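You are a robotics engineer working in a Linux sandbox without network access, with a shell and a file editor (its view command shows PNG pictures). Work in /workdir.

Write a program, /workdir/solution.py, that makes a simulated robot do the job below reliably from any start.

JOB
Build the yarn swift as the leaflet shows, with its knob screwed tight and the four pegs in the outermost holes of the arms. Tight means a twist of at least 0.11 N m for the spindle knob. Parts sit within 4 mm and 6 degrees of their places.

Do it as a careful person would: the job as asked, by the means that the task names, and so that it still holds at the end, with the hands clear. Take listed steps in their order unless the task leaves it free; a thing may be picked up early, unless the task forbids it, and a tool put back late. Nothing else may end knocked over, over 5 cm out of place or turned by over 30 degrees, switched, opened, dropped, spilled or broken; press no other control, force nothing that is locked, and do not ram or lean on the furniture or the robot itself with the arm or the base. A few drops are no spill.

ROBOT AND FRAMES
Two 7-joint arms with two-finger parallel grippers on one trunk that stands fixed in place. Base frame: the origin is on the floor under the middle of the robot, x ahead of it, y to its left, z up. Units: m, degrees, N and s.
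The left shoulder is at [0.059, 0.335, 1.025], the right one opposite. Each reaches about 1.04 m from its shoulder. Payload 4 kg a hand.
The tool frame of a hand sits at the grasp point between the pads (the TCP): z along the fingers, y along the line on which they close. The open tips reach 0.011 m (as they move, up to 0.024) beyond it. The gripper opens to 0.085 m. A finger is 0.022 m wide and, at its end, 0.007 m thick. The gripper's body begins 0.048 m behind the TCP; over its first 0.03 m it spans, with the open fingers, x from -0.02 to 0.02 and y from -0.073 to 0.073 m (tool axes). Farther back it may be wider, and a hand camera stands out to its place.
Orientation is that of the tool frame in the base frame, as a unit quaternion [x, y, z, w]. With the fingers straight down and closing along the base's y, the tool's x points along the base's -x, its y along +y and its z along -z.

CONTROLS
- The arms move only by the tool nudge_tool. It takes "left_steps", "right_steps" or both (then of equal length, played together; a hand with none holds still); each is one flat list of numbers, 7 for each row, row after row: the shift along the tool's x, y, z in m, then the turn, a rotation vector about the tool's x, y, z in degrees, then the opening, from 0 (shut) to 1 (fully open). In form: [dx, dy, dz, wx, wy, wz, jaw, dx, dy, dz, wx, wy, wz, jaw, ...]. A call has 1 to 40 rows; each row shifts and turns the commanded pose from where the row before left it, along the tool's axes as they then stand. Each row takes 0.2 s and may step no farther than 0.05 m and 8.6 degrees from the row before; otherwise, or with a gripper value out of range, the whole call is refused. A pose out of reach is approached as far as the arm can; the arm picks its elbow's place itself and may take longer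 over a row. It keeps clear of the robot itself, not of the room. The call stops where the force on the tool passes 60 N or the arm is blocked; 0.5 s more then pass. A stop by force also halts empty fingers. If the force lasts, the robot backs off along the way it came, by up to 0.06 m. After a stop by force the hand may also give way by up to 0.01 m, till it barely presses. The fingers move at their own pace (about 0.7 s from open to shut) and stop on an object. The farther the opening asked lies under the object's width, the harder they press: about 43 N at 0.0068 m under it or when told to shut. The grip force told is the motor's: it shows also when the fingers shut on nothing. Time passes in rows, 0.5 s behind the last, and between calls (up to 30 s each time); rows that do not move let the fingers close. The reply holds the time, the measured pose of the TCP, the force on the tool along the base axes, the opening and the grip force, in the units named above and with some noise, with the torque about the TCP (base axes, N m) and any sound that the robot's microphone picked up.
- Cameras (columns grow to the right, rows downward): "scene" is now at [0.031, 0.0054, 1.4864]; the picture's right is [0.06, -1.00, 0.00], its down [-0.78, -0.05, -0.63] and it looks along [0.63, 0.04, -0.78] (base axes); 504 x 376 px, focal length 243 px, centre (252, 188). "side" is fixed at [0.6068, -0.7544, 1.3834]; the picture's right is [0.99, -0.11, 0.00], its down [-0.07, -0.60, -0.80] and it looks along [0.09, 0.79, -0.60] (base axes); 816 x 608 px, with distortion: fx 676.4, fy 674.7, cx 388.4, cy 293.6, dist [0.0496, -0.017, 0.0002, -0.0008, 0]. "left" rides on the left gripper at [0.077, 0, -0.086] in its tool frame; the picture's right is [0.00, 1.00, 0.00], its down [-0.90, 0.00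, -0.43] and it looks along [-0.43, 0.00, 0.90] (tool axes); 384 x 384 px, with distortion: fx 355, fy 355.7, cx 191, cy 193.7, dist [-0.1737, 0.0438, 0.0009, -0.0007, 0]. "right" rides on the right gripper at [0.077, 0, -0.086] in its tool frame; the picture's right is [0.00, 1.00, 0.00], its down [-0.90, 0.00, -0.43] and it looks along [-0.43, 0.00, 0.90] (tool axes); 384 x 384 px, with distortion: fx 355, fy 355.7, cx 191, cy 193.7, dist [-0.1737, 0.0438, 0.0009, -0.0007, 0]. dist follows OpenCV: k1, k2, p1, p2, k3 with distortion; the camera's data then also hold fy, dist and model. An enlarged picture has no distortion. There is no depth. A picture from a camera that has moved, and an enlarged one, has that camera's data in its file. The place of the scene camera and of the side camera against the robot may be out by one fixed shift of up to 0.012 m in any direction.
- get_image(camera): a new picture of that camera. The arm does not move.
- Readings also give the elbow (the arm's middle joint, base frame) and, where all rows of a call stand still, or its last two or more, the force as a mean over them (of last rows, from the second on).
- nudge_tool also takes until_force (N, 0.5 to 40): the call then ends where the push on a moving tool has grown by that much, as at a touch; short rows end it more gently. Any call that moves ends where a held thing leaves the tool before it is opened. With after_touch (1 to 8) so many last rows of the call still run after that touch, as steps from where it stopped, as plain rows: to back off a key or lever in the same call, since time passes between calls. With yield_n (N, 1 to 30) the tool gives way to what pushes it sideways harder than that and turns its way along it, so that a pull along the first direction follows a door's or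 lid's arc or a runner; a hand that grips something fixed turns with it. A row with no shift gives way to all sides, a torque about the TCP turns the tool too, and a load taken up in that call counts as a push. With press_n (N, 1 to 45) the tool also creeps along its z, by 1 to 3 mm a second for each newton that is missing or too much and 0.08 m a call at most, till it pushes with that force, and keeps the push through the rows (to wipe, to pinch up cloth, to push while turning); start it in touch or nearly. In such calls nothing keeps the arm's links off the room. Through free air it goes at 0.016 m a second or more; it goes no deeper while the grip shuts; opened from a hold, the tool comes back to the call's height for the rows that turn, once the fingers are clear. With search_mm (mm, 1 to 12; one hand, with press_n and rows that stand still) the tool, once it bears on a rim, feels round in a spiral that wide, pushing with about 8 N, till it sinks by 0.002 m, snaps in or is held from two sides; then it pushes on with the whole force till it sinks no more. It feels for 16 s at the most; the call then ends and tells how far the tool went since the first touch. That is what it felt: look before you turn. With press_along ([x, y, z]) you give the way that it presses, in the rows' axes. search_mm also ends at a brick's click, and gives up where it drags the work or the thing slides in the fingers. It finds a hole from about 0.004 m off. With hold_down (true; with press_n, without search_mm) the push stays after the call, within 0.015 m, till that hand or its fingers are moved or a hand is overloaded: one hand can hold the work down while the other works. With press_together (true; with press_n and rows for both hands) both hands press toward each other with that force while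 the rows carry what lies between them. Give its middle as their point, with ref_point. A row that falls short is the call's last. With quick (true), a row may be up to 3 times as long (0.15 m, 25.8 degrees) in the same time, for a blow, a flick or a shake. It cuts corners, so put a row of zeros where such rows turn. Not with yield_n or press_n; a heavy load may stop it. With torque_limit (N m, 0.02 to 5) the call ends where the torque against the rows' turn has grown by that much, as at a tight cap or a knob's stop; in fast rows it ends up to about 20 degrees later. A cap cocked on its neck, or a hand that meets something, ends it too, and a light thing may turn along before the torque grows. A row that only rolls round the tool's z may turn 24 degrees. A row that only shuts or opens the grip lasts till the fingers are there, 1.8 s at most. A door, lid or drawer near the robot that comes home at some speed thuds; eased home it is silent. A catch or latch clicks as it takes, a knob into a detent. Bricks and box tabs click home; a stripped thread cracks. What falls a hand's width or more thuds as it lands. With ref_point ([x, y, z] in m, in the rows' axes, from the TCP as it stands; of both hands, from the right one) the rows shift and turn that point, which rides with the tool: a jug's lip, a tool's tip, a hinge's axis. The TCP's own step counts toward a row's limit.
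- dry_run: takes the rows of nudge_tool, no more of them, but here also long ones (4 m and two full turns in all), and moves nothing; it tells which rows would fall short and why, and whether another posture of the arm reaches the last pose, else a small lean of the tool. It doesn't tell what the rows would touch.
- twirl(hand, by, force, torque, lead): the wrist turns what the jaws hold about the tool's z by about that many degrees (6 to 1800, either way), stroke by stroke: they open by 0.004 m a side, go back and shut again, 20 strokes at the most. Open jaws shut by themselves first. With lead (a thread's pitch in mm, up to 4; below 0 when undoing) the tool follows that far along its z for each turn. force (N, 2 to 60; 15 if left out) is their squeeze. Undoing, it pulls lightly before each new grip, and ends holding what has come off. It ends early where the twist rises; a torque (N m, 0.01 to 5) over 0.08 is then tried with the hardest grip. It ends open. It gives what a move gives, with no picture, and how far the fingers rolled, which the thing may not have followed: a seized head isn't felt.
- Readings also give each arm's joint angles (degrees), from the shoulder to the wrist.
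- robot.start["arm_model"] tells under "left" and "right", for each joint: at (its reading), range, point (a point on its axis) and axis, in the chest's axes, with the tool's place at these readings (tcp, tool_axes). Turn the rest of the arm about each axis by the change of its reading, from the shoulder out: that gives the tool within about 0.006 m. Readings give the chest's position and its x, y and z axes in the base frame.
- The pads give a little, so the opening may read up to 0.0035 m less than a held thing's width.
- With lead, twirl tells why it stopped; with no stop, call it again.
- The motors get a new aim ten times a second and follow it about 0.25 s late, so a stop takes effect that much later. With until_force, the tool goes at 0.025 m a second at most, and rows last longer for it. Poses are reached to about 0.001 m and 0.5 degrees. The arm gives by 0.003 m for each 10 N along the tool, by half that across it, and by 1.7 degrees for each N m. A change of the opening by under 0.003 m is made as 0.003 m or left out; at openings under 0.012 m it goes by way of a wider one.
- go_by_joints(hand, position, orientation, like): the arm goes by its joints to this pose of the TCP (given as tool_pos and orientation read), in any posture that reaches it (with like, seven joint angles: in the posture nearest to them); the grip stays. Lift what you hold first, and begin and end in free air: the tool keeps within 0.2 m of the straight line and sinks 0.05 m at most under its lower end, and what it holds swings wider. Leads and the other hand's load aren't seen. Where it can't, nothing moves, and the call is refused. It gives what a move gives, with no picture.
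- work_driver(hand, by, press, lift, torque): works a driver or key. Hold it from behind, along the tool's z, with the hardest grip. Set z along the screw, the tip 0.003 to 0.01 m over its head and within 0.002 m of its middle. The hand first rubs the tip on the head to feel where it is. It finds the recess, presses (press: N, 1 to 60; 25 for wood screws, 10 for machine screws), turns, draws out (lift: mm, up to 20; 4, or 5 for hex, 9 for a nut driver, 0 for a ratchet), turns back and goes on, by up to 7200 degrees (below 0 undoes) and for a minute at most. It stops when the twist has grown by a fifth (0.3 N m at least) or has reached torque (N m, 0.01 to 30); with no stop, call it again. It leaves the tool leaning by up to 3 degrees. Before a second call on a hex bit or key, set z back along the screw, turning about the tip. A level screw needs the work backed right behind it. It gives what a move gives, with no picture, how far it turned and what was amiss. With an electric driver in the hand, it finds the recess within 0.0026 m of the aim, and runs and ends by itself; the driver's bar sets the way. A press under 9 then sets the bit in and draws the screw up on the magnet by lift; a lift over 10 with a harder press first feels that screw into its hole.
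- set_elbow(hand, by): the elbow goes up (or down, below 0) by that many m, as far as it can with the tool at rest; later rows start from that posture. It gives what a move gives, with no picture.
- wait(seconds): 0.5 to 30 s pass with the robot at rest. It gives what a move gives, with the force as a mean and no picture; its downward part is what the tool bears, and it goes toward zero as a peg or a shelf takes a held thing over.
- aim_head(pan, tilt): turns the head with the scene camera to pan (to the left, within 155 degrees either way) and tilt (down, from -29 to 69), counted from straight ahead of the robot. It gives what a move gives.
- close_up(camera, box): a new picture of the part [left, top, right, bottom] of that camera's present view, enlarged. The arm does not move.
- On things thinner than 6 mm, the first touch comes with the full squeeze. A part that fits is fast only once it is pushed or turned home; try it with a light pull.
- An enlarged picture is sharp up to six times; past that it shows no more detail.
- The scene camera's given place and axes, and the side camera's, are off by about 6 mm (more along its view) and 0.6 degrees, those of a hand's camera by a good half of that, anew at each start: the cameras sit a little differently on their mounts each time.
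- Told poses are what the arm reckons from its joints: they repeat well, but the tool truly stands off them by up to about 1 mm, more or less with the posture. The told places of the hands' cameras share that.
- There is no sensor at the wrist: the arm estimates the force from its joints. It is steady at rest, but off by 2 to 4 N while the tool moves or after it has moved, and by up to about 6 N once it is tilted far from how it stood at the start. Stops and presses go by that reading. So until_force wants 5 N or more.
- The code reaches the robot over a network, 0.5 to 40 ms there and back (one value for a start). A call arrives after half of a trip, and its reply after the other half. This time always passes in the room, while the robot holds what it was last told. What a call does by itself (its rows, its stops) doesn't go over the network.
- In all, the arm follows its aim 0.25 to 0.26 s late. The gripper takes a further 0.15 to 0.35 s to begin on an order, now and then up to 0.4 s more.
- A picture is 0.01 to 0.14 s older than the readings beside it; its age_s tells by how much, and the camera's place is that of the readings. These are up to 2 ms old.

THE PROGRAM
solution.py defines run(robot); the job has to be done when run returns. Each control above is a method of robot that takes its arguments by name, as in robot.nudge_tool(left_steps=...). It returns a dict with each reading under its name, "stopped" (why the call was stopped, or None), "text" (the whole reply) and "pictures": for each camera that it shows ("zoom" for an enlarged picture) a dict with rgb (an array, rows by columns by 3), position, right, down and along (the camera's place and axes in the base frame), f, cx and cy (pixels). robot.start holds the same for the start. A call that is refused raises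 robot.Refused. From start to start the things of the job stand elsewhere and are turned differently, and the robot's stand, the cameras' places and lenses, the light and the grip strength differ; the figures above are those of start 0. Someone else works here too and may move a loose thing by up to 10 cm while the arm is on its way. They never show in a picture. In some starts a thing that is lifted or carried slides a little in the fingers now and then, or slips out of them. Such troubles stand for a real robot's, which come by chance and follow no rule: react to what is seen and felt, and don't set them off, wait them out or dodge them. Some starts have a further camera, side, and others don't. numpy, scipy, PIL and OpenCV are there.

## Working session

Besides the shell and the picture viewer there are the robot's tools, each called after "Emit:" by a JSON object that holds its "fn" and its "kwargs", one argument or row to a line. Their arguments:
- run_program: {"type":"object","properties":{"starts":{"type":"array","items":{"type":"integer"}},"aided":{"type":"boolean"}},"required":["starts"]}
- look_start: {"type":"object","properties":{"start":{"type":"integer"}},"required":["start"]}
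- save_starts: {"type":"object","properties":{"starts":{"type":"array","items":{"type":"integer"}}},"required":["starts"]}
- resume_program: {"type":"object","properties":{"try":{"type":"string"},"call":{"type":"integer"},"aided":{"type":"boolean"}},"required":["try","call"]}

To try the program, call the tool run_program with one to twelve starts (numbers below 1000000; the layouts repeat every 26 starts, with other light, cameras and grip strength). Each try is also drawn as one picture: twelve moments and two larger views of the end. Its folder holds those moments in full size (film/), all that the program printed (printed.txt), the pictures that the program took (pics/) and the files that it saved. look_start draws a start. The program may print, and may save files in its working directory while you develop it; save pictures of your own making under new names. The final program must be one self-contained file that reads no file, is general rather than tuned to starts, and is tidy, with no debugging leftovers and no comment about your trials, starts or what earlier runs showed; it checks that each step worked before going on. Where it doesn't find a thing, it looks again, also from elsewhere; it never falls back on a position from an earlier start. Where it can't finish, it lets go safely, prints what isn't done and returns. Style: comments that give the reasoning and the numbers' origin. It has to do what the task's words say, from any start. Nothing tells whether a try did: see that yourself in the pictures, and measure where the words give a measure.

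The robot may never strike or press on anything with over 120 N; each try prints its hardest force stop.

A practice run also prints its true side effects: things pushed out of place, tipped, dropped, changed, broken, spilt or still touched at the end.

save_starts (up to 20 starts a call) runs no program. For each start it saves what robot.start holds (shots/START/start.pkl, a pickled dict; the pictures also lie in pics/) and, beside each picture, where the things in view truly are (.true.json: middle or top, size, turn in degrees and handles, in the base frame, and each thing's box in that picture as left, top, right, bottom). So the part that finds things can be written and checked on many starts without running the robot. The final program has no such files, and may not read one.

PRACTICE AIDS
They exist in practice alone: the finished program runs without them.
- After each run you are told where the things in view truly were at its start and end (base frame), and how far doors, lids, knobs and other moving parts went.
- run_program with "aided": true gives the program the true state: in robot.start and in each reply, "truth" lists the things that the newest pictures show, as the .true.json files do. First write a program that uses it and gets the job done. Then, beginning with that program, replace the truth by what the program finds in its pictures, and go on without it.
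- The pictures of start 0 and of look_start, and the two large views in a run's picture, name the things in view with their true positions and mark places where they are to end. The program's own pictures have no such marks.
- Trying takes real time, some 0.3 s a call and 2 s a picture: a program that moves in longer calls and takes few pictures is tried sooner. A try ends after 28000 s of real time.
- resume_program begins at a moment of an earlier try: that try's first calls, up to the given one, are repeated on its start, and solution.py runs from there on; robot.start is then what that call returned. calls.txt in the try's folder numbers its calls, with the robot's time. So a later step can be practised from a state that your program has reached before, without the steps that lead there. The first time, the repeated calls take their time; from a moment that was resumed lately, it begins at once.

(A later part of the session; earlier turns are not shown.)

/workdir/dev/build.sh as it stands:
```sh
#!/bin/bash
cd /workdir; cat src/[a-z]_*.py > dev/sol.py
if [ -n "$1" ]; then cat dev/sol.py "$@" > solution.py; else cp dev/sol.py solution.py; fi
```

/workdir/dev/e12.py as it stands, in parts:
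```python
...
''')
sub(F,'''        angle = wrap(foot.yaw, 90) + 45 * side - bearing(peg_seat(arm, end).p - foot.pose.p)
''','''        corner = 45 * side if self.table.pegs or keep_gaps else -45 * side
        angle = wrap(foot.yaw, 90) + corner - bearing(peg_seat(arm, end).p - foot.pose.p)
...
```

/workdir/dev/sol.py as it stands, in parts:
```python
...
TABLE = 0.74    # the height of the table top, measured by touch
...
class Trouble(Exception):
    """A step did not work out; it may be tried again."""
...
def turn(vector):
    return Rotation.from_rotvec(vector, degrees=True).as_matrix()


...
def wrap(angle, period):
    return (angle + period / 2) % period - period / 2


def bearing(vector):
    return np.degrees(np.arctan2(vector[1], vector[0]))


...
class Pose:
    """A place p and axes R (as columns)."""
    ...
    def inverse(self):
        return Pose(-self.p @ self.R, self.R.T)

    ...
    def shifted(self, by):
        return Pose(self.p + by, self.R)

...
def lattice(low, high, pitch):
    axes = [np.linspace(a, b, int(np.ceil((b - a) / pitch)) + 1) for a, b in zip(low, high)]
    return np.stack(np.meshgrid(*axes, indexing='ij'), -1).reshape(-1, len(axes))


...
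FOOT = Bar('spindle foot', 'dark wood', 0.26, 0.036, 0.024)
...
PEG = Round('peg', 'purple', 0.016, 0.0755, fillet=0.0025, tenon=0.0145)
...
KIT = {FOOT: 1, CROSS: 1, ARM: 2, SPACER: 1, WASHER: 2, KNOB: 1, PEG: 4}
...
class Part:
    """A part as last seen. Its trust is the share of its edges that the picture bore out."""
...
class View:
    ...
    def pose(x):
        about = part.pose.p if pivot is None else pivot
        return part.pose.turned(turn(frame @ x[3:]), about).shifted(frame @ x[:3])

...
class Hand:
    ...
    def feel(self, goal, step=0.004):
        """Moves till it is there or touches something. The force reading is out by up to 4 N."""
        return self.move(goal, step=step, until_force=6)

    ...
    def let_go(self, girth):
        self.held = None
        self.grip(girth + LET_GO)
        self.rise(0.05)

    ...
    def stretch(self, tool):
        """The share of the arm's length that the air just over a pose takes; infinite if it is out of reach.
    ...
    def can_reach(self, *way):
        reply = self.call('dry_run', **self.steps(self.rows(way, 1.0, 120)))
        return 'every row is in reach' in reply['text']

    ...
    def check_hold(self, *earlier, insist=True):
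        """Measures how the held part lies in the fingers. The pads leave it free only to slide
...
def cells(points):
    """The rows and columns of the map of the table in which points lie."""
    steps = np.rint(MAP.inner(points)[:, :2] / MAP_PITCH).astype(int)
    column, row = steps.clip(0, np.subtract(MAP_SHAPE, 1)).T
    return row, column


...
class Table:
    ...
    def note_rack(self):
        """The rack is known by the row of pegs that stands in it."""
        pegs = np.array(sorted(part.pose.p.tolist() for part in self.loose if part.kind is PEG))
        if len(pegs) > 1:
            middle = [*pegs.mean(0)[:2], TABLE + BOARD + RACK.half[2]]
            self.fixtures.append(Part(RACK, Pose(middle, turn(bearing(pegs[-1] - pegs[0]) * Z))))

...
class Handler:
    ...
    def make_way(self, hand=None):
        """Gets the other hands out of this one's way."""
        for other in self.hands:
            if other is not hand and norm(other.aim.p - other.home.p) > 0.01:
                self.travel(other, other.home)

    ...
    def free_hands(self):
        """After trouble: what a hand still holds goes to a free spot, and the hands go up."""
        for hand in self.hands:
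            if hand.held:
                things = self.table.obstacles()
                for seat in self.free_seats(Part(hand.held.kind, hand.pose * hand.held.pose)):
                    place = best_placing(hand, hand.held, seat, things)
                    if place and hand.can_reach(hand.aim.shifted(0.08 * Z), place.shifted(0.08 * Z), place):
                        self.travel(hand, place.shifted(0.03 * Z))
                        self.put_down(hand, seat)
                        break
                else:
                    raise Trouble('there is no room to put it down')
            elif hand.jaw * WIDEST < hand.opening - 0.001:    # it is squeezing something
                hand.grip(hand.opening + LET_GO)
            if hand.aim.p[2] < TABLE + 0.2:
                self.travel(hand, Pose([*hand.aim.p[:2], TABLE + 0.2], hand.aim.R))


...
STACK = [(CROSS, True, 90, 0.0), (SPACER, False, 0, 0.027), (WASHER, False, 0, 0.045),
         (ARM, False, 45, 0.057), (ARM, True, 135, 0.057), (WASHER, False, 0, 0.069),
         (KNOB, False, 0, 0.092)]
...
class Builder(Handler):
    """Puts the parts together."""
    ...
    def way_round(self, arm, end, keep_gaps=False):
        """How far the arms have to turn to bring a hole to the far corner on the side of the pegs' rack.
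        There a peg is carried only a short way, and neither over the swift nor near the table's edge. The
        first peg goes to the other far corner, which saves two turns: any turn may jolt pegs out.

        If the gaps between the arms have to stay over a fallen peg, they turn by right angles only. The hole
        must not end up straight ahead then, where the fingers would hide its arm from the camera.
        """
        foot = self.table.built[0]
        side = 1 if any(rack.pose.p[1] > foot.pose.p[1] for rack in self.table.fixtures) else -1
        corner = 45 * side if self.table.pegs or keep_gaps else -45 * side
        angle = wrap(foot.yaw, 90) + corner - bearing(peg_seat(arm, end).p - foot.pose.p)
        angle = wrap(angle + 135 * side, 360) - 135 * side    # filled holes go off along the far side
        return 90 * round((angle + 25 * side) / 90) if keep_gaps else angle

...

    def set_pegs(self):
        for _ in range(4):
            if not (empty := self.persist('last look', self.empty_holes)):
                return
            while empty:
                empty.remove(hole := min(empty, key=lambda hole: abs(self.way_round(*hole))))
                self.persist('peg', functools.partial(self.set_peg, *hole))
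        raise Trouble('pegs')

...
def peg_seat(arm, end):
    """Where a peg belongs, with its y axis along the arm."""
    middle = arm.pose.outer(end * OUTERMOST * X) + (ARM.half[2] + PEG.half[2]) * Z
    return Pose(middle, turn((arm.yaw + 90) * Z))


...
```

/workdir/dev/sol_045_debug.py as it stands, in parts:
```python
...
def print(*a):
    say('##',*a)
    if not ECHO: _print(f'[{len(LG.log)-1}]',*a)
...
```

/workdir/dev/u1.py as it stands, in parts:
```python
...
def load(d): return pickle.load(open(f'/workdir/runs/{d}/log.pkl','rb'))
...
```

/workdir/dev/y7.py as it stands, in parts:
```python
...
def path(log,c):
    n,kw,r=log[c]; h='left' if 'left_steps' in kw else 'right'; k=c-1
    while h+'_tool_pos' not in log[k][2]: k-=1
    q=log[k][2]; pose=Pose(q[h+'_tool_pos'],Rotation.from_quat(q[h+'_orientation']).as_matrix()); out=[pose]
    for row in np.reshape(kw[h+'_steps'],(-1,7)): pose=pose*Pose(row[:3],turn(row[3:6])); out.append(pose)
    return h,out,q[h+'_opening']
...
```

Emit:
{"fn": "run_program", "kwargs": {
  "starts": [83,87,88,89,90,91,92,93,94,95,96,97]
}}

```text
start 83: the program ran to its end; ended at 879 s after 759 calls; force stops 0; side effects: ys peg1 is still touched; picture: runs/065_start83/film.png
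truly, at the start (base frame, m): spindle foot middle [0.687, 0.002, 0.789], turned 155.0 degrees; cross foot middle [0.695, 0.218, 0.758], turned 2.0 degrees; spindle spacer middle [0.542, -0.243, 0.755], turned 178.0 degrees; nylon washer middle [0.735, -0.335, 0.757], turned -90.0 degrees; nylon washer middle [0.795, -0.335, 0.757], turned -90.0 degrees; swift arm middle [0.693, 0.286, 0.755], turned 2.0 degrees; swift arm middle [0.691, 0.352, 0.755], turned 2.0 degrees; yarn peg middle [0.615, -0.255, 0.792], turned -90.0 degrees; yarn peg middle [0.672, -0.255, 0.792], turned -90.0 degrees; yarn peg middle [0.729, -0.255, 0.792], turned -90.0 degrees; yarn peg middle [0.786, -0.255, 0.792], turned -90.0 degrees; spindle knob middle [0.543, -0.338, 0.751], turned -88.0 degrees; peg board middle [0.7, -0.295, 0.751], turned -90.0 degrees; arm board middle [0.693, 0.286, 0.743], turned -88.0 degrees
truly, at the end (base frame, m): spindle foot middle [0.634, -0.028, 0.789], turned -90.0 degrees; cross foot middle [0.635, -0.028, 0.752], turned -1.0 degrees; spindle spacer middle [0.634, -0.029, 0.779], turned 177.0 degrees; nylon washer middle [0.635, -0.028, 0.797], turned -106.0 degrees; nylon washer middle [0.634, -0.028, 0.821], turned -105.0 degrees; swift arm middle [0.634, -0.029, 0.809], turned -45.0 degrees; swift arm middle [0.634, -0.029, 0.809], turned 45.0 degrees; yarn peg middle [0.731, 0.076, 0.874], turned -75.0 degrees; yarn peg middle [0.672, -0.255, 0.792], turned -90.0 degrees; yarn peg middle [0.729, -0.255, 0.792], turned -90.0 degrees; yarn peg middle [0.786, -0.255, 0.792], turned -90.0 degrees; spindle knob middle [0.634, -0.028, 0.836], turned -86.0 degrees; arm board middle [0.693, 0.286, 0.743], turned -88.0 degrees; swift leaflet middle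 [1.004, -0.121, 0.873], turned -92.0 degrees; peg board middle [0.7, -0.295, 0.751], turned -90.0 degrees
peg: the right hand fell short of its aim
peg: there is no room to put it down
peg: there is no room to put it down
peg: there is no room to put it down
peg: there is no room to put it down
peg: there is no room to put it down
peg: there is no room to put it down
peg: there is no room to put it down
peg: there is no room to put it down
peg: there is no room to put it down
peg: there is no room to put it down
peg: there is no room to put it down
peg: there is no room to put it down
peg: there is no room to put it down
peg: there is no room to put it down
peg: there is no room to put it down
peg: there is no room to put it down
peg: there is no room to put it down
peg: there is no room to put it down
peg: there is no room to put it down
Gave up at: peg. Not built in: 4 x peg.
leaving: there is no room to put it down
leaving: there is no room to put it down
leaving: there is no room to put it down

start 87: the program ran to its end; ended at 1478 s after 950 calls; force stops 0; side effects: none; picture: runs/065_start87/film.png
truly, at the start (base frame, m): spindle foot middle [0.687, -0.038, 0.789], turned 176.0 degrees; cross foot middle [0.706, 0.176, 0.758], turned 2.0 degrees; spindle spacer middle [0.568, -0.356, 0.76], turned 148.0 degrees; nylon washer middle [0.735, -0.385, 0.757], turned -90.0 degrees; nylon washer middle [0.795, -0.385, 0.757], turned -90.0 degrees; swift arm middle [0.704, 0.244, 0.755], turned 2.0 degrees; swift arm middle [0.702, 0.31, 0.755], turned 2.0 degrees; yarn peg middle [0.615, -0.305, 0.792], turned -90.0 degrees; yarn peg middle [0.672, -0.305, 0.792], turned -90.0 degrees; yarn peg middle [0.729, -0.305, 0.792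], turned -90.0 degrees; yarn peg middle [0.786, -0.305, 0.792], turned -90.0 degrees; spindle knob middle [0.672, -0.385, 0.757], turned 0.0 degrees; peg board middle [0.7, -0.345, 0.751], turned -90.0 degrees; arm board middle [0.704, 0.244, 0.743], turned -88.0 degrees
truly, at the end (base frame, m): spindle foot middle [0.634, -0.03, 0.789], turned -91.0 degrees; cross foot middle [0.634, -0.03, 0.752], turned -1.0 degrees; spindle spacer middle [0.633, -0.03, 0.779], turned 166.0 degrees; nylon washer middle [0.633, -0.03, 0.797], turned -74.0 degrees; nylon washer middle [0.634, -0.03, 0.821], turned 71.0 degrees; swift arm middle [0.634, -0.03, 0.809], turned 132.0 degrees; swift arm middle [0.634, -0.03, 0.809], turned -137.0 degrees; yarn peg middle [0.521, -0.136, 0.849], turned -47.0 degrees; yarn peg middle [0.532, 0.085, 0.848], turned 134.0 degrees; yarn peg middle [0.748, 0.075, 0.847], turned 42.0 degrees; yarn peg middle [0.738, -0.146, 0.848], turned -53.0 degrees; spindle knob middle [0.634, -0.03, 0.836], turned -15.0 degrees; peg board middle [0.7, -0.345, 0.751], turned -90.0 degrees; arm board middle [0.704, 0.244, 0.743], turned -88.0 degrees
peg: the arm is not where it was
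The swift is built.

start 88: the program ran to its end; ended at 1294 s after 844 calls; force stops 0; side effects: none; picture: runs/065_start88/film.png
truly, at the start (base frame, m): spindle foot middle [0.679, 0.067, 0.789], turned 0.0 degrees; cross foot middle [0.664, 0.211, 0.758], turned -12.0 degrees; spindle spacer middle [0.54, -0.274, 0.758], turned -89.0 degrees; nylon washer middle [0.715, -0.343, 0.757], turned -90.0 degrees; nylon washer middle [0.775, -0.343, 0.757], turned -90.0 degrees; swift arm middle [0.692, 0.286, 0.755], turned -6.0 degrees; swift arm middle [0.699, 0.352, 0.755], turned -6.0 degrees; yarn peg middle [0.595, -0.262, 0.792], turned -90.0 degrees; yarn peg middle [0.652, -0.263, 0.792], turned -90.0 degrees; yarn peg middle [0.709, -0.263, 0.792], turned -90.0 degrees; yarn peg middle [0.766, -0.263, 0.792], turned -90.0 degrees; spindle knob middle [0.656, -0.321, 0.757], turned -87.0 degrees; arm board middle [0.692, 0.286, 0.743], turned -96.0 degrees; peg board middle [0.68, -0.303, 0.751], turned -90.0 degrees
truly, at the end (base frame, m): spindle foot middle [0.636, -0.029, 0.789], turned 89.0 degrees; cross foot middle [0.636, -0.029, 0.752], turned -2.0 degrees; spindle spacer middle [0.636, -0.029, 0.779], turned -79.0 degrees; nylon washer middle [0.636, -0.029, 0.797], turned -79.0 degrees; nylon washer middle [0.635, -0.03, 0.821], turned 75.0 degrees; swift arm middle [0.635, -0.03, 0.809], turned 132.0 degrees; swift arm middle [0.635, -0.03, 0.809], turned -137.0 degrees; yarn peg middle [0.522, -0.137, 0.847], turned -75.0 degrees; yarn peg middle [0.532, 0.085, 0.848], turned 121.0 degrees; yarn peg middle [0.747, 0.076, 0.849], turned 44.0 degrees; yarn peg middle [0.739, -0.145, 0.848], turned -45.0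 degrees; spindle knob middle [0.636, -0.029, 0.836], turned -132.0 degrees; peg board middle [0.68, -0.303, 0.751], turned -90.0 degrees; arm board middle [0.692, 0.286, 0.743], turned -96.0 degrees
The swift is built.

start 89: the program ran to its end; ended at 1276 s after 820 calls; force stops 0; side effects: none; picture: runs/065_start89/film.png
truly, at the start (base frame, m): spindle foot middle [0.68, 0.098, 0.789], turned -37.0 degrees; cross foot middle [0.751, 0.317, 0.758], turned 172.0 degrees; spindle spacer middle [0.61, -0.235, 0.761], turned -90.0 degrees; nylon washer middle [0.735, -0.235, 0.757], turned -90.0 degrees; nylon washer middle [0.795, -0.235, 0.757], turned -90.0 degrees; swift arm middle [0.686, 0.398, 0.755], turned 0.0 degrees; swift arm middle [0.705, 0.466, 0.755], turned 0.0 degrees; yarn peg middle [0.615, -0.155, 0.792], turned -90.0 degrees; yarn peg middle [0.672, -0.155, 0.792], turned -90.0 degrees; yarn peg middle [0.729, -0.155, 0.792], turned -90.0 degrees; yarn peg middle [0.786, -0.155, 0.792], turned -90.0 degrees; spindle knob middle [0.672, -0.235, 0.757], turned 0.0 degrees; arm board middle [0.705, 0.4, 0.743], turned -90.0 degrees; peg board middle [0.7, -0.195, 0.751], turned -90.0 degrees
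truly, at the end (base frame, m): spindle foot middle [0.631, 0.042, 0.789], turned -91.0 degrees; cross foot middle [0.631, 0.041, 0.752], turned 178.0 degrees; spindle spacer middle [0.631, 0.041, 0.779], turned -84.0 degrees; nylon washer middle [0.631, 0.041, 0.797], turned -84.0 degrees; nylon washer middle [0.631, 0.041, 0.821], turned 72.0 degrees; swift arm middle [0.631, 0.041, 0.809], turned 131.0 degrees; swift arm middle [0.631, 0.041, 0.809], turned -138.0 degrees; yarn peg middle [0.515, -0.064, 0.847], turned -135.0 degrees; yarn peg middle [0.53, 0.159, 0.848], turned 133.0 degrees; yarn peg middle [0.746, 0.144, 0.848], turned 56.0 degrees; yarn peg middle [0.731, -0.076, 0.848], turned -45.0 degrees; spindle knob middle [0.631, 0.042, 0.836], turned -12.0 degrees; arm board middle [0.705, 0.4, 0.743], turned -90.0 degrees; peg board middle [0.7, -0.195, 0.751], turned -90.0 degrees
arm: it slipped out of the fingers
The swift is built.

start 90: the program ran to its end; ended at 1476 s after 974 calls; force stops 0; side effects: none; picture: runs/065_start90/film.png
truly, at the start (base frame, m): spindle foot middle [0.705, -0.149, 0.789], turned -137.0 degrees; cross foot middle [0.706, 0.182, 0.758], turned 2.0 degrees; spindle spacer middle [0.61, -0.385, 0.761], turned -90.0 degrees; nylon washer middle [0.735, -0.385, 0.757], turned -90.0 degrees; nylon washer middle [0.795, -0.385, 0.757], turned -90.0 degrees; swift arm middle [0.704, 0.25, 0.755], turned 2.0 degrees; swift arm middle [0.701, 0.315, 0.755], turned 2.0 degrees; yarn peg middle [0.615, -0.305, 0.792], turned -90.0 degrees; yarn peg middle [0.672, -0.305, 0.792], turned -90.0 degrees; yarn peg middle [0.729, -0.305, 0.792], turned -90.0 degrees; yarn peg middle [0.786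, -0.305, 0.792], turned -90.0 degrees; spindle knob middle [0.535, -0.323, 0.751], turned -56.0 degrees; arm board middle [0.704, 0.25, 0.743], turned -88.0 degrees; peg board middle [0.7, -0.345, 0.751], turned -90.0 degrees
truly, at the end (base frame, m): spindle foot middle [0.635, -0.029, 0.789], turned -90.0 degrees; cross foot middle [0.635, -0.029, 0.752], turned 0.0 degrees; spindle spacer middle [0.636, -0.029, 0.779], turned -70.0 degrees; nylon washer middle [0.636, -0.029, 0.797], turned -70.0 degrees; nylon washer middle [0.636, -0.029, 0.821], turned 72.0 degrees; swift arm middle [0.635, -0.029, 0.809], turned 134.0 degrees; swift arm middle [0.635, -0.029, 0.809], turned -135.0 degrees; yarn peg middle [0.526, -0.14, 0.847], turned -43.0 degrees; yarn peg middle [0.528, 0.082, 0.848], turned 134.0 degrees; yarn peg middle [0.745, 0.081, 0.849], turned 45.0 degrees; yarn peg middle [0.743, -0.141, 0.848], turned -45.0 degrees; spindle knob middle [0.635, -0.029, 0.836], turned -54.0 degrees; peg board middle [0.7, -0.345, 0.751], turned -90.0 degrees; arm board middle [0.704, 0.249, 0.743], turned -88.0 degrees
peg: the arm is not where it was
The swift is built.

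start 91: the program ran to its end; ended at 1466 s after 958 calls; force stops 0; side effects: none; picture: runs/065_start91/film.png
truly, at the start (base frame, m): spindle foot middle [0.698, -0.164, 0.789], turned 172.0 degrees; cross foot middle [0.713, 0.178, 0.758], turned 172.0 degrees; spindle spacer middle [0.536, -0.341, 0.755], turned 61.0 degrees; nylon washer middle [0.735, -0.385, 0.757], turned -90.0 degrees; nylon washer middle [0.795, -0.385, 0.757], turned -90.0 degrees; swift arm middle [0.686, 0.25, 0.755], turned 0.0 degrees; swift arm middle [0.687, 0.316, 0.755], turned 0.0 degrees; yarn peg middle [0.615, -0.305, 0.792], turned -90.0 degrees; yarn peg middle [0.672, -0.305, 0.792], turned -90.0 degrees; yarn peg middle [0.729, -0.305, 0.792], turned -90.0 degrees; yarn peg middle [0.786, -0.305, 0.792], turned -90.0 degrees; spindle knob middle [0.667, -0.346, 0.757], turned -92.0 degrees; peg board middle [0.7, -0.345, 0.751], turned -90.0 degrees; arm board middle [0.686, 0.25, 0.743], turned -90.0 degrees
truly, at the end (base frame, m): spindle foot middle [0.634, -0.03, 0.789], turned -92.0 degrees; cross foot middle [0.634, -0.03, 0.752], turned 178.0 degrees; spindle spacer middle [0.633, -0.029, 0.779], turned 77.0 degrees; nylon washer middle [0.633, -0.029, 0.797], turned -73.0 degrees; nylon washer middle [0.634, -0.029, 0.821], turned 66.0 degrees; swift arm middle [0.634, -0.03, 0.809], turned 130.0 degrees; swift arm middle [0.634, -0.03, 0.809], turned -139.0 degrees; yarn peg middle [0.518, -0.133, 0.849], turned -55.0 degrees; yarn peg middle [0.534, 0.089, 0.848], turned 133.0 degrees; yarn peg middle [0.75, 0.073, 0.847], turned 43.0 degrees; yarn peg middle [0.733, -0.148, 0.848], turned -45.0 degrees; spindle knob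 middle [0.634, -0.03, 0.836], turned -169.0 degrees; peg board middle [0.7, -0.345, 0.751], turned -90.0 degrees; arm board middle [0.686, 0.25, 0.743], turned -90.0 degrees
peg: the arm is not where it was
The swift is built.

start 92: the program ran to its end; ended at 1193 s after 775 calls; force stops 0; side effects: none; picture: runs/065_start92/film.png
truly, at the start (base frame, m): spindle foot middle [0.726, 0.078, 0.789], turned -160.0 degrees; cross foot middle [0.7, 0.328, 0.758], turned 0.0 degrees; spindle spacer middle [0.549, -0.235, 0.755], turned -74.0 degrees; nylon washer middle [0.735, -0.235, 0.757], turned -90.0 degrees; nylon washer middle [0.795, -0.235, 0.757], turned -90.0 degrees; swift arm middle [0.7, 0.396, 0.755], turned 0.0 degrees; swift arm middle [0.7, 0.462, 0.755], turned 0.0 degrees; yarn peg middle [0.615, -0.155, 0.792], turned -90.0 degrees; yarn peg middle [0.672, -0.155, 0.792], turned -90.0 degrees; yarn peg middle [0.729, -0.155, 0.792], turned -90.0 degrees; yarn peg middle [0.786, -0.155, 0.792], turned -90.0 degrees; spindle knob middle [0.544, -0.162, 0.751], turned -113.0 degrees; peg board middle [0.7, -0.195, 0.751], turned -90.0 degrees; arm board middle [0.7, 0.396, 0.743], turned -90.0 degrees
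truly, at the end (base frame, m): spindle foot middle [0.635, 0.04, 0.789], turned -90.0 degrees; cross foot middle [0.635, 0.04, 0.752], turned 0.0 degrees; spindle spacer middle [0.634, 0.041, 0.779], turned -72.0 degrees; nylon washer middle [0.634, 0.041, 0.797], turned -102.0 degrees; nylon washer middle [0.635, 0.04, 0.821], turned 72.0 degrees; swift arm middle [0.635, 0.04, 0.809], turned 132.0 degrees; swift arm middle [0.635, 0.04, 0.809], turned -137.0 degrees; yarn peg middle [0.521, -0.067, 0.847], turned -120.0 degrees; yarn peg middle [0.531, 0.155, 0.848], turned 132.0 degrees; yarn peg middle [0.748, 0.145, 0.849], turned 44.0 degrees; yarn peg middle [0.739, -0.076, 0.848], turned -45.0 degrees; spindle knob middle [0.635, 0.04, 0.836], turned -128.0 degrees; arm board middle [0.7, 0.396, 0.743], turned -90.0 degrees; peg board middle [0.7, -0.195, 0.751], turned -90.0 degrees
The swift is built.

start 93: the program ran to its end; ended at 1207 s after 797 calls; force stops 0; side effects: none; picture: runs/065_start93/film.png
truly, at the start (base frame, m): spindle foot middle [0.712, -0.017, 0.789], turned 84.0 degrees; cross foot middle [0.687, 0.229, 0.758], turned -3.0 degrees; spindle spacer middle [0.535, -0.253, 0.755], turned -82.0 degrees; nylon washer middle [0.735, -0.335, 0.757], turned -90.0 degrees; nylon washer middle [0.795, -0.335, 0.757], turned -90.0 degrees; swift arm middle [0.748, 0.301, 0.755], turned 176.0 degrees; swift arm middle [0.694, 0.363, 0.755], turned -3.0 degrees; yarn peg middle [0.615, -0.255, 0.792], turned -90.0 degrees; yarn peg middle [0.672, -0.255, 0.792], turned -90.0 degrees; yarn peg middle [0.729, -0.255, 0.792], turned -90.0 degrees; yarn peg middle [0.786, -0.255, 0.792], turned -90.0 degrees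; spindle knob middle [0.583, -0.327, 0.757], turned 95.0 degrees; peg board middle [0.7, -0.295, 0.751], turned -90.0 degrees
truly, at the end (base frame, m): spindle foot middle [0.634, -0.03, 0.789], turned 91.0 degrees; cross foot middle [0.634, -0.029, 0.752], turned 0.0 degrees; spindle spacer middle [0.634, -0.03, 0.779], turned -78.0 degrees; nylon washer middle [0.634, -0.03, 0.797], turned -78.0 degrees; nylon washer middle [0.634, -0.03, 0.821], turned 74.0 degrees; swift arm middle [0.634, -0.03, 0.809], turned -46.0 degrees; swift arm middle [0.634, -0.03, 0.809], turned -135.0 degrees; yarn peg middle [0.524, -0.14, 0.848], turned -75.0 degrees; yarn peg middle [0.525, 0.081, 0.848], turned 133.0 degrees; yarn peg middle [0.743, 0.08, 0.848], turned 43.0 degrees; yarn peg middle [0.742, -0.14, 0.848], turned -45.0 degrees; spindle knob middle [0.634, -0.03, 0.836], turned 98.0 degrees; arm board middle [0.69, 0.297, 0.743], turned -93.0 degrees; peg board middle [0.7, -0.295, 0.751], turned -90.0 degrees
The swift is built.

start 94: the program ran to its end; ended at 1195 s after 768 calls; force stops 0; side effects: none; picture: runs/065_start94/film.png
truly, at the start (base frame, m): spindle foot middle [0.686, -0.066, 0.789], turned -117.0 degrees; cross foot middle [0.698, 0.229, 0.758], turned 0.0 degrees; spindle spacer middle [0.539, -0.265, 0.755], turned 80.0 degrees; nylon washer middle [0.735, -0.335, 0.757], turned -90.0 degrees; nylon washer middle [0.795, -0.335, 0.757], turned -90.0 degrees; swift arm middle [0.698, 0.297, 0.755], turned 0.0 degrees; swift arm middle [0.697, 0.363, 0.755], turned 0.0 degrees; yarn peg middle [0.615, -0.255, 0.792], turned -90.0 degrees; yarn peg middle [0.672, -0.255, 0.792], turned -90.0 degrees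; yarn peg middle [0.729, -0.255, 0.792], turned -90.0 degrees; yarn peg middle [0.786, -0.255, 0.792], turned -90.0 degrees; spindle knob middle [0.544, -0.331, 0.751], turned 8.0 degrees; arm board middle [0.698, 0.297, 0.743], turned -90.0 degrees; peg board middle [0.7, -0.295, 0.751], turned -90.0 degrees
truly, at the end (base frame, m): spindle foot middle [0.633, -0.029, 0.789], turned -88.0 degrees; cross foot middle [0.633, -0.029, 0.752], turned 1.0 degrees; spindle spacer middle [0.633, -0.029, 0.779], turned 85.0 degrees; nylon washer middle [0.633, -0.028, 0.797], turned -95.0 degrees; nylon washer middle [0.634, -0.029, 0.821], turned 72.0 degrees; swift arm middle [0.634, -0.029, 0.809], turned 134.0 degrees; swift arm middle [0.634, -0.029, 0.809], turned -135.0 degrees; yarn peg middle [0.525, -0.139, 0.849], turned -75.0 degrees; yarn peg middle [0.527, 0.083, 0.848], turned 133.0 degrees; yarn peg middle [0.743, 0.081, 0.847], turned 44.0 degrees; yarn peg middle [0.741, -0.14, 0.848], turned -45.0 degrees; spindle knob middle [0.633, -0.029, 0.836], turned 10.0 degrees; arm board middle [0.698, 0.297, 0.743], turned -90.0 degrees; peg board middle [0.7, -0.295, 0.751], turned -90.0 degrees
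The swift is built.

start 95: the program ran to its end; ended at 1257 s after 823 calls; force stops 0; side effects: none; picture: runs/065_start95/film.png
truly, at the start (base frame, m): spindle foot middle [0.689, -0.127, 0.789], turned 50.0 degrees; cross foot middle [0.693, 0.184, 0.758], turned -4.0 degrees; spindle spacer middle [0.563, -0.305, 0.758], turned 29.0 degrees; nylon washer middle [0.735, -0.385, 0.757], turned -90.0 degrees; nylon washer middle [0.795, -0.385, 0.757], turned -90.0 degrees; swift arm middle [0.698, 0.252, 0.755], turned -4.0 degrees; swift arm middle [0.703, 0.317, 0.755], turned -4.0 degrees; yarn peg middle [0.615, -0.305, 0.792], turned -90.0 degrees; yarn peg middle [0.672, -0.305, 0.792], turned -90.0 degrees; yarn peg middle [0.729, -0.305, 0.792], turned -90.0 degrees; yarn peg middle [0.786, -0.305, 0.792], turned -90.0 degrees; spindle knob middle [0.672, -0.385, 0.757], turned 0.0 degrees; arm board middle [0.698, 0.252, 0.743], turned -94.0 degrees; peg board middle [0.7, -0.345, 0.751], turned -90.0 degrees
truly, at the end (base frame, m): spindle foot middle [0.635, -0.032, 0.789], turned 90.0 degrees; cross foot middle [0.635, -0.032, 0.752], turned 0.0 degrees; spindle spacer middle [0.635, -0.032, 0.779], turned 20.0 degrees; nylon washer middle [0.635, -0.032, 0.797], turned -100.0 degrees; nylon washer middle [0.635, -0.032, 0.821], turned 72.0 degrees; swift arm middle [0.635, -0.032, 0.809], turned 132.0 degrees; swift arm middle [0.635, -0.032, 0.809], turned -137.0 degrees; yarn peg middle [0.522, -0.139, 0.847], turned -76.0 degrees; yarn peg middle [0.532, 0.083, 0.848], turned 133.0 degrees; yarn peg middle [0.748, 0.073, 0.849], turned 44.0 degrees; yarn peg middle [0.739, -0.148, 0.848], turned -45.0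 degrees; spindle knob middle [0.635, -0.032, 0.836], turned -15.0 degrees; peg board middle [0.7, -0.346, 0.751], turned -90.0 degrees; arm board middle [0.698, 0.252, 0.743], turned -94.0 degrees
arm: it slipped out of the fingers
The swift is built.

start 96: the program ran to its end; ended at 1611 s after 1071 calls; force stops 0; side effects: none; picture: runs/065_start96/film.png
truly, at the start (base frame, m): spindle foot middle [0.712, 0.071, 0.789], turned -179.0 degrees; cross foot middle [0.713, 0.227, 0.758], turned -178.0 degrees; spindle spacer middle [0.566, -0.342, 0.759], turned -78.0 degrees; nylon washer middle [0.735, -0.335, 0.757], turned -90.0 degrees; nylon washer middle [0.795, -0.335, 0.757], turned -90.0 degrees; swift arm middle [0.705, 0.3, 0.755], turned 0.0 degrees; swift arm middle [0.705, 0.366, 0.755], turned 0.0 degrees; yarn peg middle [0.615, -0.255, 0.792], turned -90.0 degrees; yarn peg middle [0.672, -0.255, 0.792], turned -90.0 degrees; yarn peg middle [0.729, -0.255, 0.792], turned -90.0 degrees; yarn peg middle [0.786, -0.255, 0.792], turned -90.0 degrees; spindle knob middle [0.684, -0.343, 0.757], turned 73.0 degrees; peg board middle [0.7, -0.295, 0.751], turned -90.0 degrees; arm board middle [0.705, 0.3, 0.743], turned -90.0 degrees
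truly, at the end (base frame, m): spindle foot middle [0.633, -0.029, 0.789], turned -91.0 degrees; cross foot middle [0.633, -0.029, 0.752], turned 179.0 degrees; spindle spacer middle [0.633, -0.029, 0.779], turned -52.0 degrees; nylon washer middle [0.633, -0.029, 0.797], turned -82.0 degrees; nylon washer middle [0.632, -0.029, 0.821], turned 73.0 degrees; swift arm middle [0.632, -0.029, 0.809], turned 133.0 degrees; swift arm middle [0.632, -0.029, 0.809], turned -136.0 degrees; yarn peg middle [0.52, -0.137, 0.847], turned -50.0 degrees; yarn peg middle [0.526, 0.085, 0.848], turned 133.0 degrees; yarn peg middle [0.743, 0.079, 0.849], turned 54.0 degrees; yarn peg middle [0.737, -0.142, 0.848], turned -54.0 degrees; spindle knob middle [0.633, -0.029, 0.836], turned 73.0 degrees; arm board middle [0.705, 0.3, 0.743], turned -90.0 degrees; peg board middle [0.7, -0.295, 0.751], turned -90.0 degrees
spacer: it is no longer where it was
arm: it slipped out of the fingers
arm: it is no longer where it was
peg: the arm is not where it was
The swift is built.

start 97: the program ran to its end; ended at 1349 s after 896 calls; force stops 0; side effects: none; picture: runs/065_start97/film.png
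truly, at the start (base frame, m): spindle foot middle [0.68, 0.033, 0.789], turned -44.0 degrees; cross foot middle [0.693, 0.28, 0.758], turned 2.0 degrees; spindle spacer middle [0.535, -0.216, 0.755], turned 161.0 degrees; nylon washer middle [0.735, -0.285, 0.757], turned -90.0 degrees; nylon washer middle [0.795, -0.285, 0.757], turned -90.0 degrees; swift arm middle [0.66, 0.344, 0.755], turned 5.0 degrees; swift arm middle [0.688, 0.414, 0.755], turned 2.0 degrees; yarn peg middle [0.615, -0.205, 0.792], turned -90.0 degrees; yarn peg middle [0.672, -0.205, 0.792], turned -90.0 degrees; yarn peg middle [0.729, -0.205, 0.792], turned -90.0 degrees; yarn peg middle [0.786, -0.205, 0.792], turned -90.0 degrees; spindle knob middle [0.672, -0.285, 0.757], turned 0.0 degrees
truly, at the end (base frame, m): spindle foot middle [0.635, -0.009, 0.789], turned -92.0 degrees; cross foot middle [0.635, -0.009, 0.752], turned -2.0 degrees; spindle spacer middle [0.635, -0.009, 0.779], turned 160.0 degrees; nylon washer middle [0.635, -0.009, 0.797], turned -80.0 degrees; nylon washer middle [0.634, -0.009, 0.821], turned 73.0 degrees; swift arm middle [0.634, -0.009, 0.809], turned 132.0 degrees; swift arm middle [0.634, -0.009, 0.809], turned -137.0 degrees; yarn peg middle [0.521, -0.115, 0.847], turned -90.0 degrees; yarn peg middle [0.53, 0.107, 0.848], turned 133.0 degrees; yarn peg middle [0.747, 0.097, 0.848], turned 45.0 degrees; yarn peg middle [0.737, -0.124, 0.848], turned -45.0 degrees; spindle knob middle [0.635, -0.009, 0.836], turned -17.0 degrees; arm board middle [0.69, 0.348, 0.743], turned -88.0 degrees; peg board middle [0.7, -0.245, 0.751], turned -90.0 degrees
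washer: it is not on its seat
arm: it slipped out of the fingers
The swift is built.
```

```bash
cd /workdir; for s in 83 87 90 91 96; do echo == $s; ls runs/065_start$s/pics | tail -1; done; awk 'NR>=560 && NR<=640' runs/065_start83/calls.txt | cut -c1-100 | awk '{printf "%s:%s:%s  ", $1,$2,$4} END{print ""}'; sed -n 90,220p src/c_hand.py
```

```text
== 83
588_zoom.png
== 87
998_zoom.png
== 90
997_zoom.png
== 91
999_zoom.png
== 96
998_zoom.png
560:871.3:dry_run  561:871.4:dry_run  562:871.4:dry_run  563:871.4:dry_run  564:871.5:dry_run  565:871.5:dry_run  566:871.5:dry_run  567:871.5:dry_run  568:871.5:dry_run  569:871.6:dry_run  570:871.8:dry_run  571:871.8:dry_run  572:871.8:dry_run  573:871.8:dry_run  574:871.9:dry_run  575:871.9:dry_run  576:871.9:dry_run  577:871.9:dry_run  578:872.0:dry_run  579:872.0:dry_run  580:872.2:dry_run  581:872.2:dry_run  582:872.2:dry_run  583:872.2:dry_run  584:872.3:dry_run  585:872.3:dry_run  586:872.3:dry_run  587:872.3:dry_run  588:872.4:dry_run  589:872.4:dry_run  590:872.6:dry_run  591:872.6:dry_run  592:872.7:dry_run  593:872.7:dry_run  594:872.7:dry_run  595:872.7:dry_run  596:872.8:dry_run  597:872.8:dry_run  598:872.8:dry_run  599:872.8:dry_run  600:873.0:dry_run  601:873.0:dry_run  602:873.1:dry_run  603:873.1:dry_run  604:873.1:dry_run  605:873.1:dry_run  606:873.2:dry_run  607:873.2:dry_run  608:873.2:dry_run  609:873.2:dry_run  610:873.4:dry_run  611:873.5:dry_run  612:873.5:dry_run  613:873.5:dry_run  614:873.5:dry_run  615:873.5:dry_run  616:873.6:dry_run  617:873.6:dry_run  618:873.6:dry_run  619:873.6:dry_run  620:873.8:dry_run  621:873.9:dry_run  622:873.9:dry_run  623:873.9:dry_run  624:873.9:dry_run  625:874.0:dry_run  626:874.0:dry_run  627:874.0:dry_run  628:874.0:dry_run  629:874.0:dry_run  630:874.2:dry_run  631:874.3:dry_run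  632:874.3:dry_run  633:874.3:dry_run  634:874.3:dry_run  635:874.4:dry_run  636:874.4:dry_run  637:874.4:dry_run  638:874.4:dry_run  639:874.5:dry_run  640:874.6:dry_run  
                raise Trouble(self.stopped)
            miss = self.pose.inverse() * batch[-1][1]
            if norm(miss.p) > 0.008 or norm(turn_vector(miss.R)) > 4:
                raise FellShort(f'the {self.name} hand fell short of its aim')
            self.aim = batch[-1][1]
            self.exact = exact and norm(self.aim.p - begin) < 0.1    # 0.3 degrees of doubt make 0.5 mm
        return True

    def feel(self, goal, step=0.004):
        """Moves till it is there or touches something. The force reading is out by up to 4 N."""
        return self.move(goal, step=step, until_force=6)

    def search(self):
        """Feels round under a light push till what is held sinks, and follows it till it bears again."""
        self.exact = False
        self.read(self.call('nudge_tool', **self.steps([([0] * 7, self.aim)] * 2), press_n=4, search_mm=2,
                            press_along=(-Z @ self.pose.R).tolist()))

    def rise(self, by):
        self.move(self.aim.shifted(by * Z), step=0.02)

    def back_out(self):
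        """Lifts a part off the swift slowly: an arm that rocks back with a jerk throws its pegs out."""
        self.move(self.aim.shifted(0.02 * Z), step=0.002)

    def grip(self, opening):
        self.jaw = min(opening / WIDEST, 1.0)
        aim = self.aim
        self.read(self.call('nudge_tool', **self.steps([([0] * 6 + [self.jaw], aim)])))
        if self.stopped:
            self.exact = False
        else:
            self.aim = aim

    def clamp(self, girth, opening=0.0):
        self.grip(opening)
        if abs(self.opening - girth) > 0.003:
            raise Trouble('the fingers did not close on it')

    def let_go(self, girth):
        self.held = None
        self.grip(girth + LET_GO)
        self.rise(0.05)

    def twirl(self, **options):
        self.held, self.exact = None, False
        self.read(self.call('twirl', hand=self.name, **options))
        self.jaw = min(self.opening / WIDEST, 1.0)

    def stretch(self, tool):
        """The share of the arm's length that the air just over a pose takes; infinite if it is out of reach.
        The wrist bends by 117 degrees at most, and the elbow's 145 keep it 0.25 m from the shoulder."""
        span = tool.outer(self.wrist) + 0.04 * Z - self.shoulder
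        share = norm(span) / (self.upper + self.lower)
        if share > 0.98 or norm(span[:2]) < 0.27:
            return np.inf
        sag = np.arccos((span @ span + self.lower ** 2 - self.upper ** 2) / (2 * norm(span) * self.lower))
        forearm = np.cos(sag) * unit(span) + np.sin(sag) * unit(np.cross(span, np.cross(span, Z)))
        return share if forearm @ tool.R[:, 2] > np.cos(np.radians(112)) else np.inf

    def strain(self, tool):
        """How awkward a pose is: 0 when easy, infinite when it won't do. The wrist rolls by 175 degrees, part
        of which the arm's own turn uses up. With one finger much lower than the other, the hand cannot come
        straight down on a part. Within 0.18 m of the other hand's home, it would meet that hand."""
        azimuth, slope = abs(bearing(np.cross(Z, tool.R[:, 1]))), abs(tool.R[2, 1])
        across = -min(self.side * tool.p[1], self.side * tool.outer(self.wrist)[1])
        if azimuth > 100 or slope > 0.55 or across > abs(self.home.p[1]) - 0.18:
            return np.inf
        return 30 * max(self.stretch(tool) - 0.9, 0) + azimuth / 90 + 12 * slope

    def can_reach(self, *way):
        reply = self.call('dry_run', **self.steps(self.rows(way, 1.0, 120)))
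        return 'every row is in reach' in reply['text']

    def picture(self, box):
        picture = self.call('close_up', camera=self.name, box=[int(v) for v in box])['pictures']['zoom']
        return View(picture, self.pose, self.mount, self.opening, self.held)

    def look(self, points=None, margin=0.012):
        """A view of everything, or enlarged round some points. Past six times it gains nothing."""
        full = len(self.lens['rgb'])
        if points is None:
            return self.picture([0, 0, full, full])
        q = (self.pose * self.mount).inner(points).reshape(-1, 3)
        flat = (q[:, :2] / q[:, 2:].clip(0.01)).clip(-0.7, 0.7)
        pixels = self.lens['f'] * flat * (1 + self.lens['dist'][0] * norm(flat)[:, None] ** 2)
        pixels = (pixels + [self.lens['cx'], self.lens['cy']]).clip(0, full)
        size = np.ptp(pixels, axis=0).max() + 2 * margin * self.lens['f'] / q[:, 2].mean()
        size = int(np.clip(size, full / 6, full))
        left, top = ((pixels.min(0) + pixels.max(0) - size) / 2).clip(0, full - size).astype(int)
        return self.picture([left, top, left + size, top + size])

    def calibrate(self):
        """Finds the camera's true place on the hand from the pads at two openings."""
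        self.mount, views = CAMERA, []
        for opening in (0.05, 0.02):
            self.grip(opening)
            views.append(self.picture(np.array([1, 2, 5, 6]) * len(self.lens['rgb']) / 6))
        self.grip(WIDEST)
        self.mount, support = fit_mount(views)
        return support > 0.7

    def check_hold(self, *earlier, insist=True):
        """Measures how the held part lies in the fingers. The pads leave it free only to slide
        between them and to turn about the line on which they close. Returns the view."""
        def fitted(views, slack, pitch):
            return fit_part(views, self.held, np.array([2, 0.3, 2]) * slack / 1000,
                            [0.3, pitch * slack, 0.3], pivot=0 * Z, held=True)

        view = self.look(self.pose.outer(self.held.points), 0.008)
        pitch = 1.5 if self.held.kind is WASHER else 4    # a washer's pitch hardly shows from above
        best = Part(self.held.kind, self.held.pose, 0.0)
        for views, slack in (([view, *earlier], 1), ([view], 1), ([view], 3)):
            if (held := fitted(views, slack, pitch)).trust > best.trust + 0.1:
                best = held
            if best.trust > 0.6:
                break
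        # From its side, a peg's pitch is measured up to 3 degrees wrong, enough to wedge it in its hole.
        # Unless it has clearly turned, it is taken to lie as it was gripped.
        axis = self.held.pose.R[:, 2]
        side_on = best.kind is PEG and abs(axis @ CAMERA.R[:, 2]) < 0.7
        if side_on and norm(turn_vector(between(axis, best.pose.R[:, 2]))) < 4.5:
            if (held := fitted([view], 1, 0.01)).trust > best.trust - 0.15:
                best = held
        # In front of wood of its own colour, a foot shows only about half of its edges.
        if best.trust > (0.45 if insist else 0.6):
            self.held = best
        elif insist:
            raise Trouble('it does not lie in the fingers as it should')
        return view
```

View /workdir/runs/065_start83/film.png

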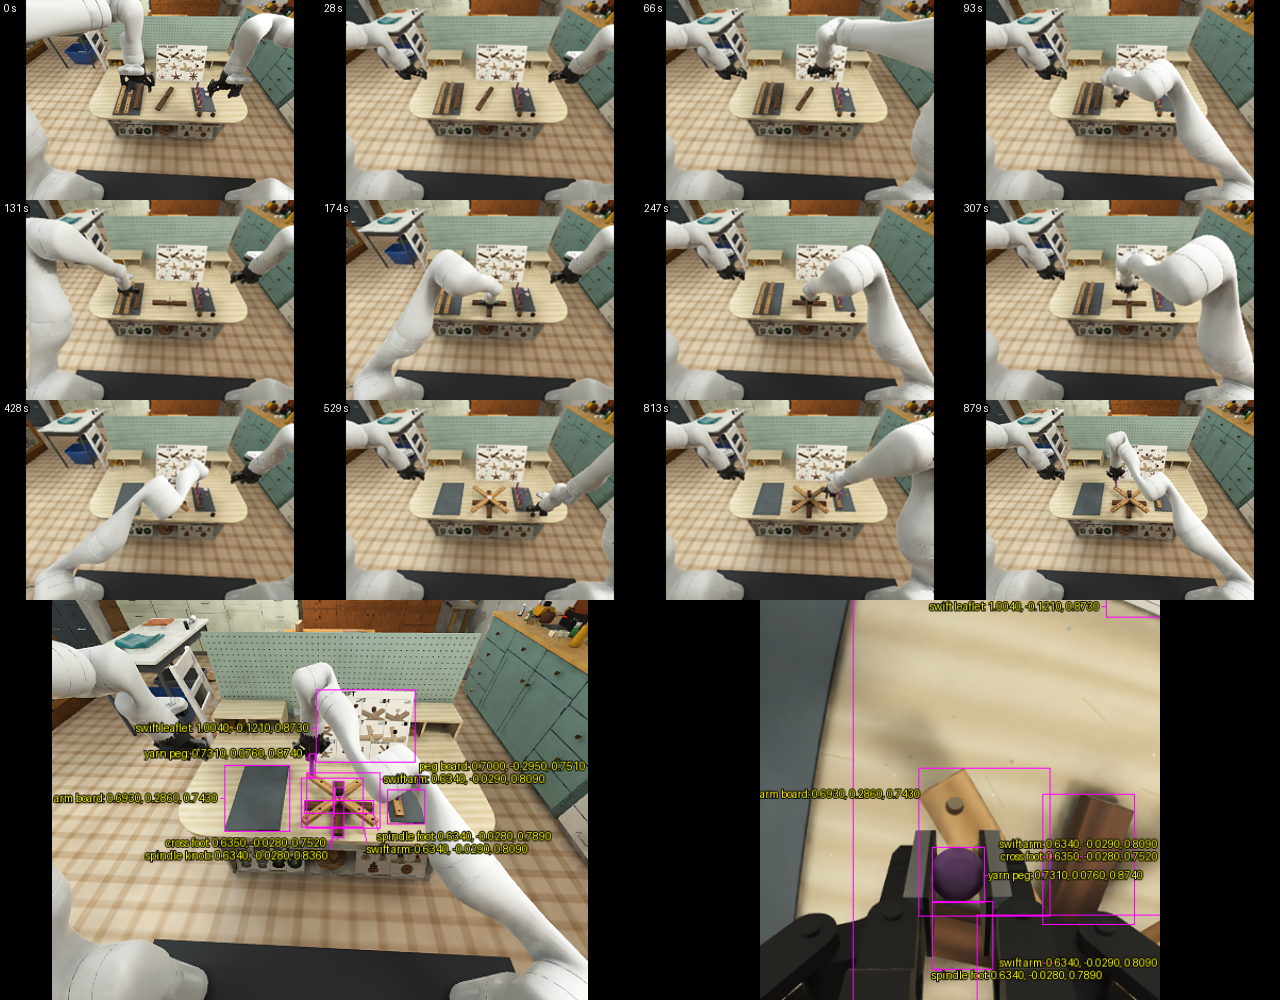

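```bash
cd /workdir && cat > dev/e15.py <<'EOF'
import sys; sys.path.insert(0,'dev'); from ed import *
sub(F,'''        There a peg is carried only a short way, and neither over the swift nor near the table's edge. The
        first peg goes to the other far corner, which saves two turns: any turn may jolt pegs out.

''','''        There a peg is carried only a short way, and neither over the swift nor near the table's edge.

''')
sub(F,'''        corner = 45 * side if self.table.pegs or keep_gaps else -45 * side
        angle = wrap(foot.yaw, 90) + corner - bearing(peg_seat(arm, end).p - foot.pose.p)
''','''        angle = wrap(foot.yaw, 90) + 45 * side - bearing(peg_seat(arm, end).p - foot.pose.p)
''')
sub(F,'''    def set_pegs(self):
        for _ in range(4):
''','''    def set_pegs(self):
        """Fills the holes as they come round. Any turn may jolt pegs out, so the first one is made before
        there are any; the last one then leaves the arms as the leaflet shows them."""
        for _ in range(4):
''')
sub(F,'''                empty.remove(hole := min(empty, key=lambda hole: abs(self.way_round(*hole))))
''','''                empty.sort(key=lambda hole: abs(self.way_round(*hole)))
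                hole = empty.pop(1 if len(empty) == KIT[PEG] else 0)
''')
sub(E,'''hand.can_reach(hand.aim.shifted(0.08 * Z), place.shifted(0.08 * Z), place):''','''hand.can_reach(place.shifted(0.08 * Z), place):''')
sub(E,'''                else:
                    raise Trouble('there is no room to put it down')
''','''                else:    # for want of one, it is lowered where it is till it rests on something
                    hand.feel(Pose([*hand.aim.p[:2], TABLE], hand.aim.R))
                    hand.let_go(hand.held.girth)
''')
EOF
python3 dev/e15.py && awk '{print $1,$2,$4}' runs/065_start83/calls.txt | sed -n 515,548p | tr '\n' ';'
cat > dev/x9.py <<'EOF'

def run(robot):
    import pickle
    st=dict(pickle.load(open('/workdir/runs/054_start70/log.pkl','rb'))[0][2]); st.update({k:v for k,v in robot.start.items() if k!='pictures'})
    class R:
        start=st; Refused=robot.Refused
        def __getattr__(s,n): return getattr(robot,n)
    b=Builder(R()); t=b.table; h=b.hands[1]; h.jaw=0.0
    hub=np.array([0.634,-0.029,0.752])
    t.built=[Part(FOOT,Pose(hub,turn(-90*Z)))]+[Part(k,Pose(hub+min(z,0.084)*Z,turn((a-90)*Z)@turn(180*f*X))) for k,f,a,z in STACK]
    t.loose=[Part(PEG,Pose([x,-0.255,0.799])) for x in (.672,.729,.786)]; t.note_rack()
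    pts=lattice([0.5,-0.2,0],[0.9,0.17,0],0.004); t.bare[cells(pts)]=1
    h.held=Part(PEG,h.pose.inverse()*Pose([0.731,0.076,0.881]))
    print(h.pose.p,h.stretch(h.pose),h.joints,h.held.pose.p)
    h.check_hold(insist=False); print(h.held.pose.p,h.held.trust)
    for _ in range(3):
        try: b.free_hands(); b.make_way(); break
        except Trouble as e: print('trouble',e,h.pose.p)
    print([(p.pose.p,p.tilt) for p in t.loose])
EOF
dev/build.sh dev/x9.py
```

```text
515 845.9 nudge_tool;516 845.9 close_up;517 847.7 nudge_tool;518 847.7 close_up;519 850.7 nudge_tool;520 850.7 close_up;521 851.8 nudge_tool;522 853.0 nudge_tool;523 853.0 close_up;524 854.7 nudge_tool;525 854.7 close_up;526 856.3 nudge_tool;527 856.4 close_up;528 859.3 nudge_tool;529 859.4 close_up;530 860.5 nudge_tool;531 861.6 nudge_tool;532 861.6 close_up;533 863.4 nudge_tool;534 863.4 close_up;535 865.0 nudge_tool;536 865.0 close_up;537 868.2 nudge_tool;538 868.2 close_up;539 870.3 nudge_tool;540 870.5 dry_run;541 870.5 dry_run;542 870.5 dry_run;543 870.6 dry_run;544 870.6 dry_run;545 870.6 dry_run;546 870.6 dry_run;547 870.6 dry_run;548 870.7 dry_run;
```

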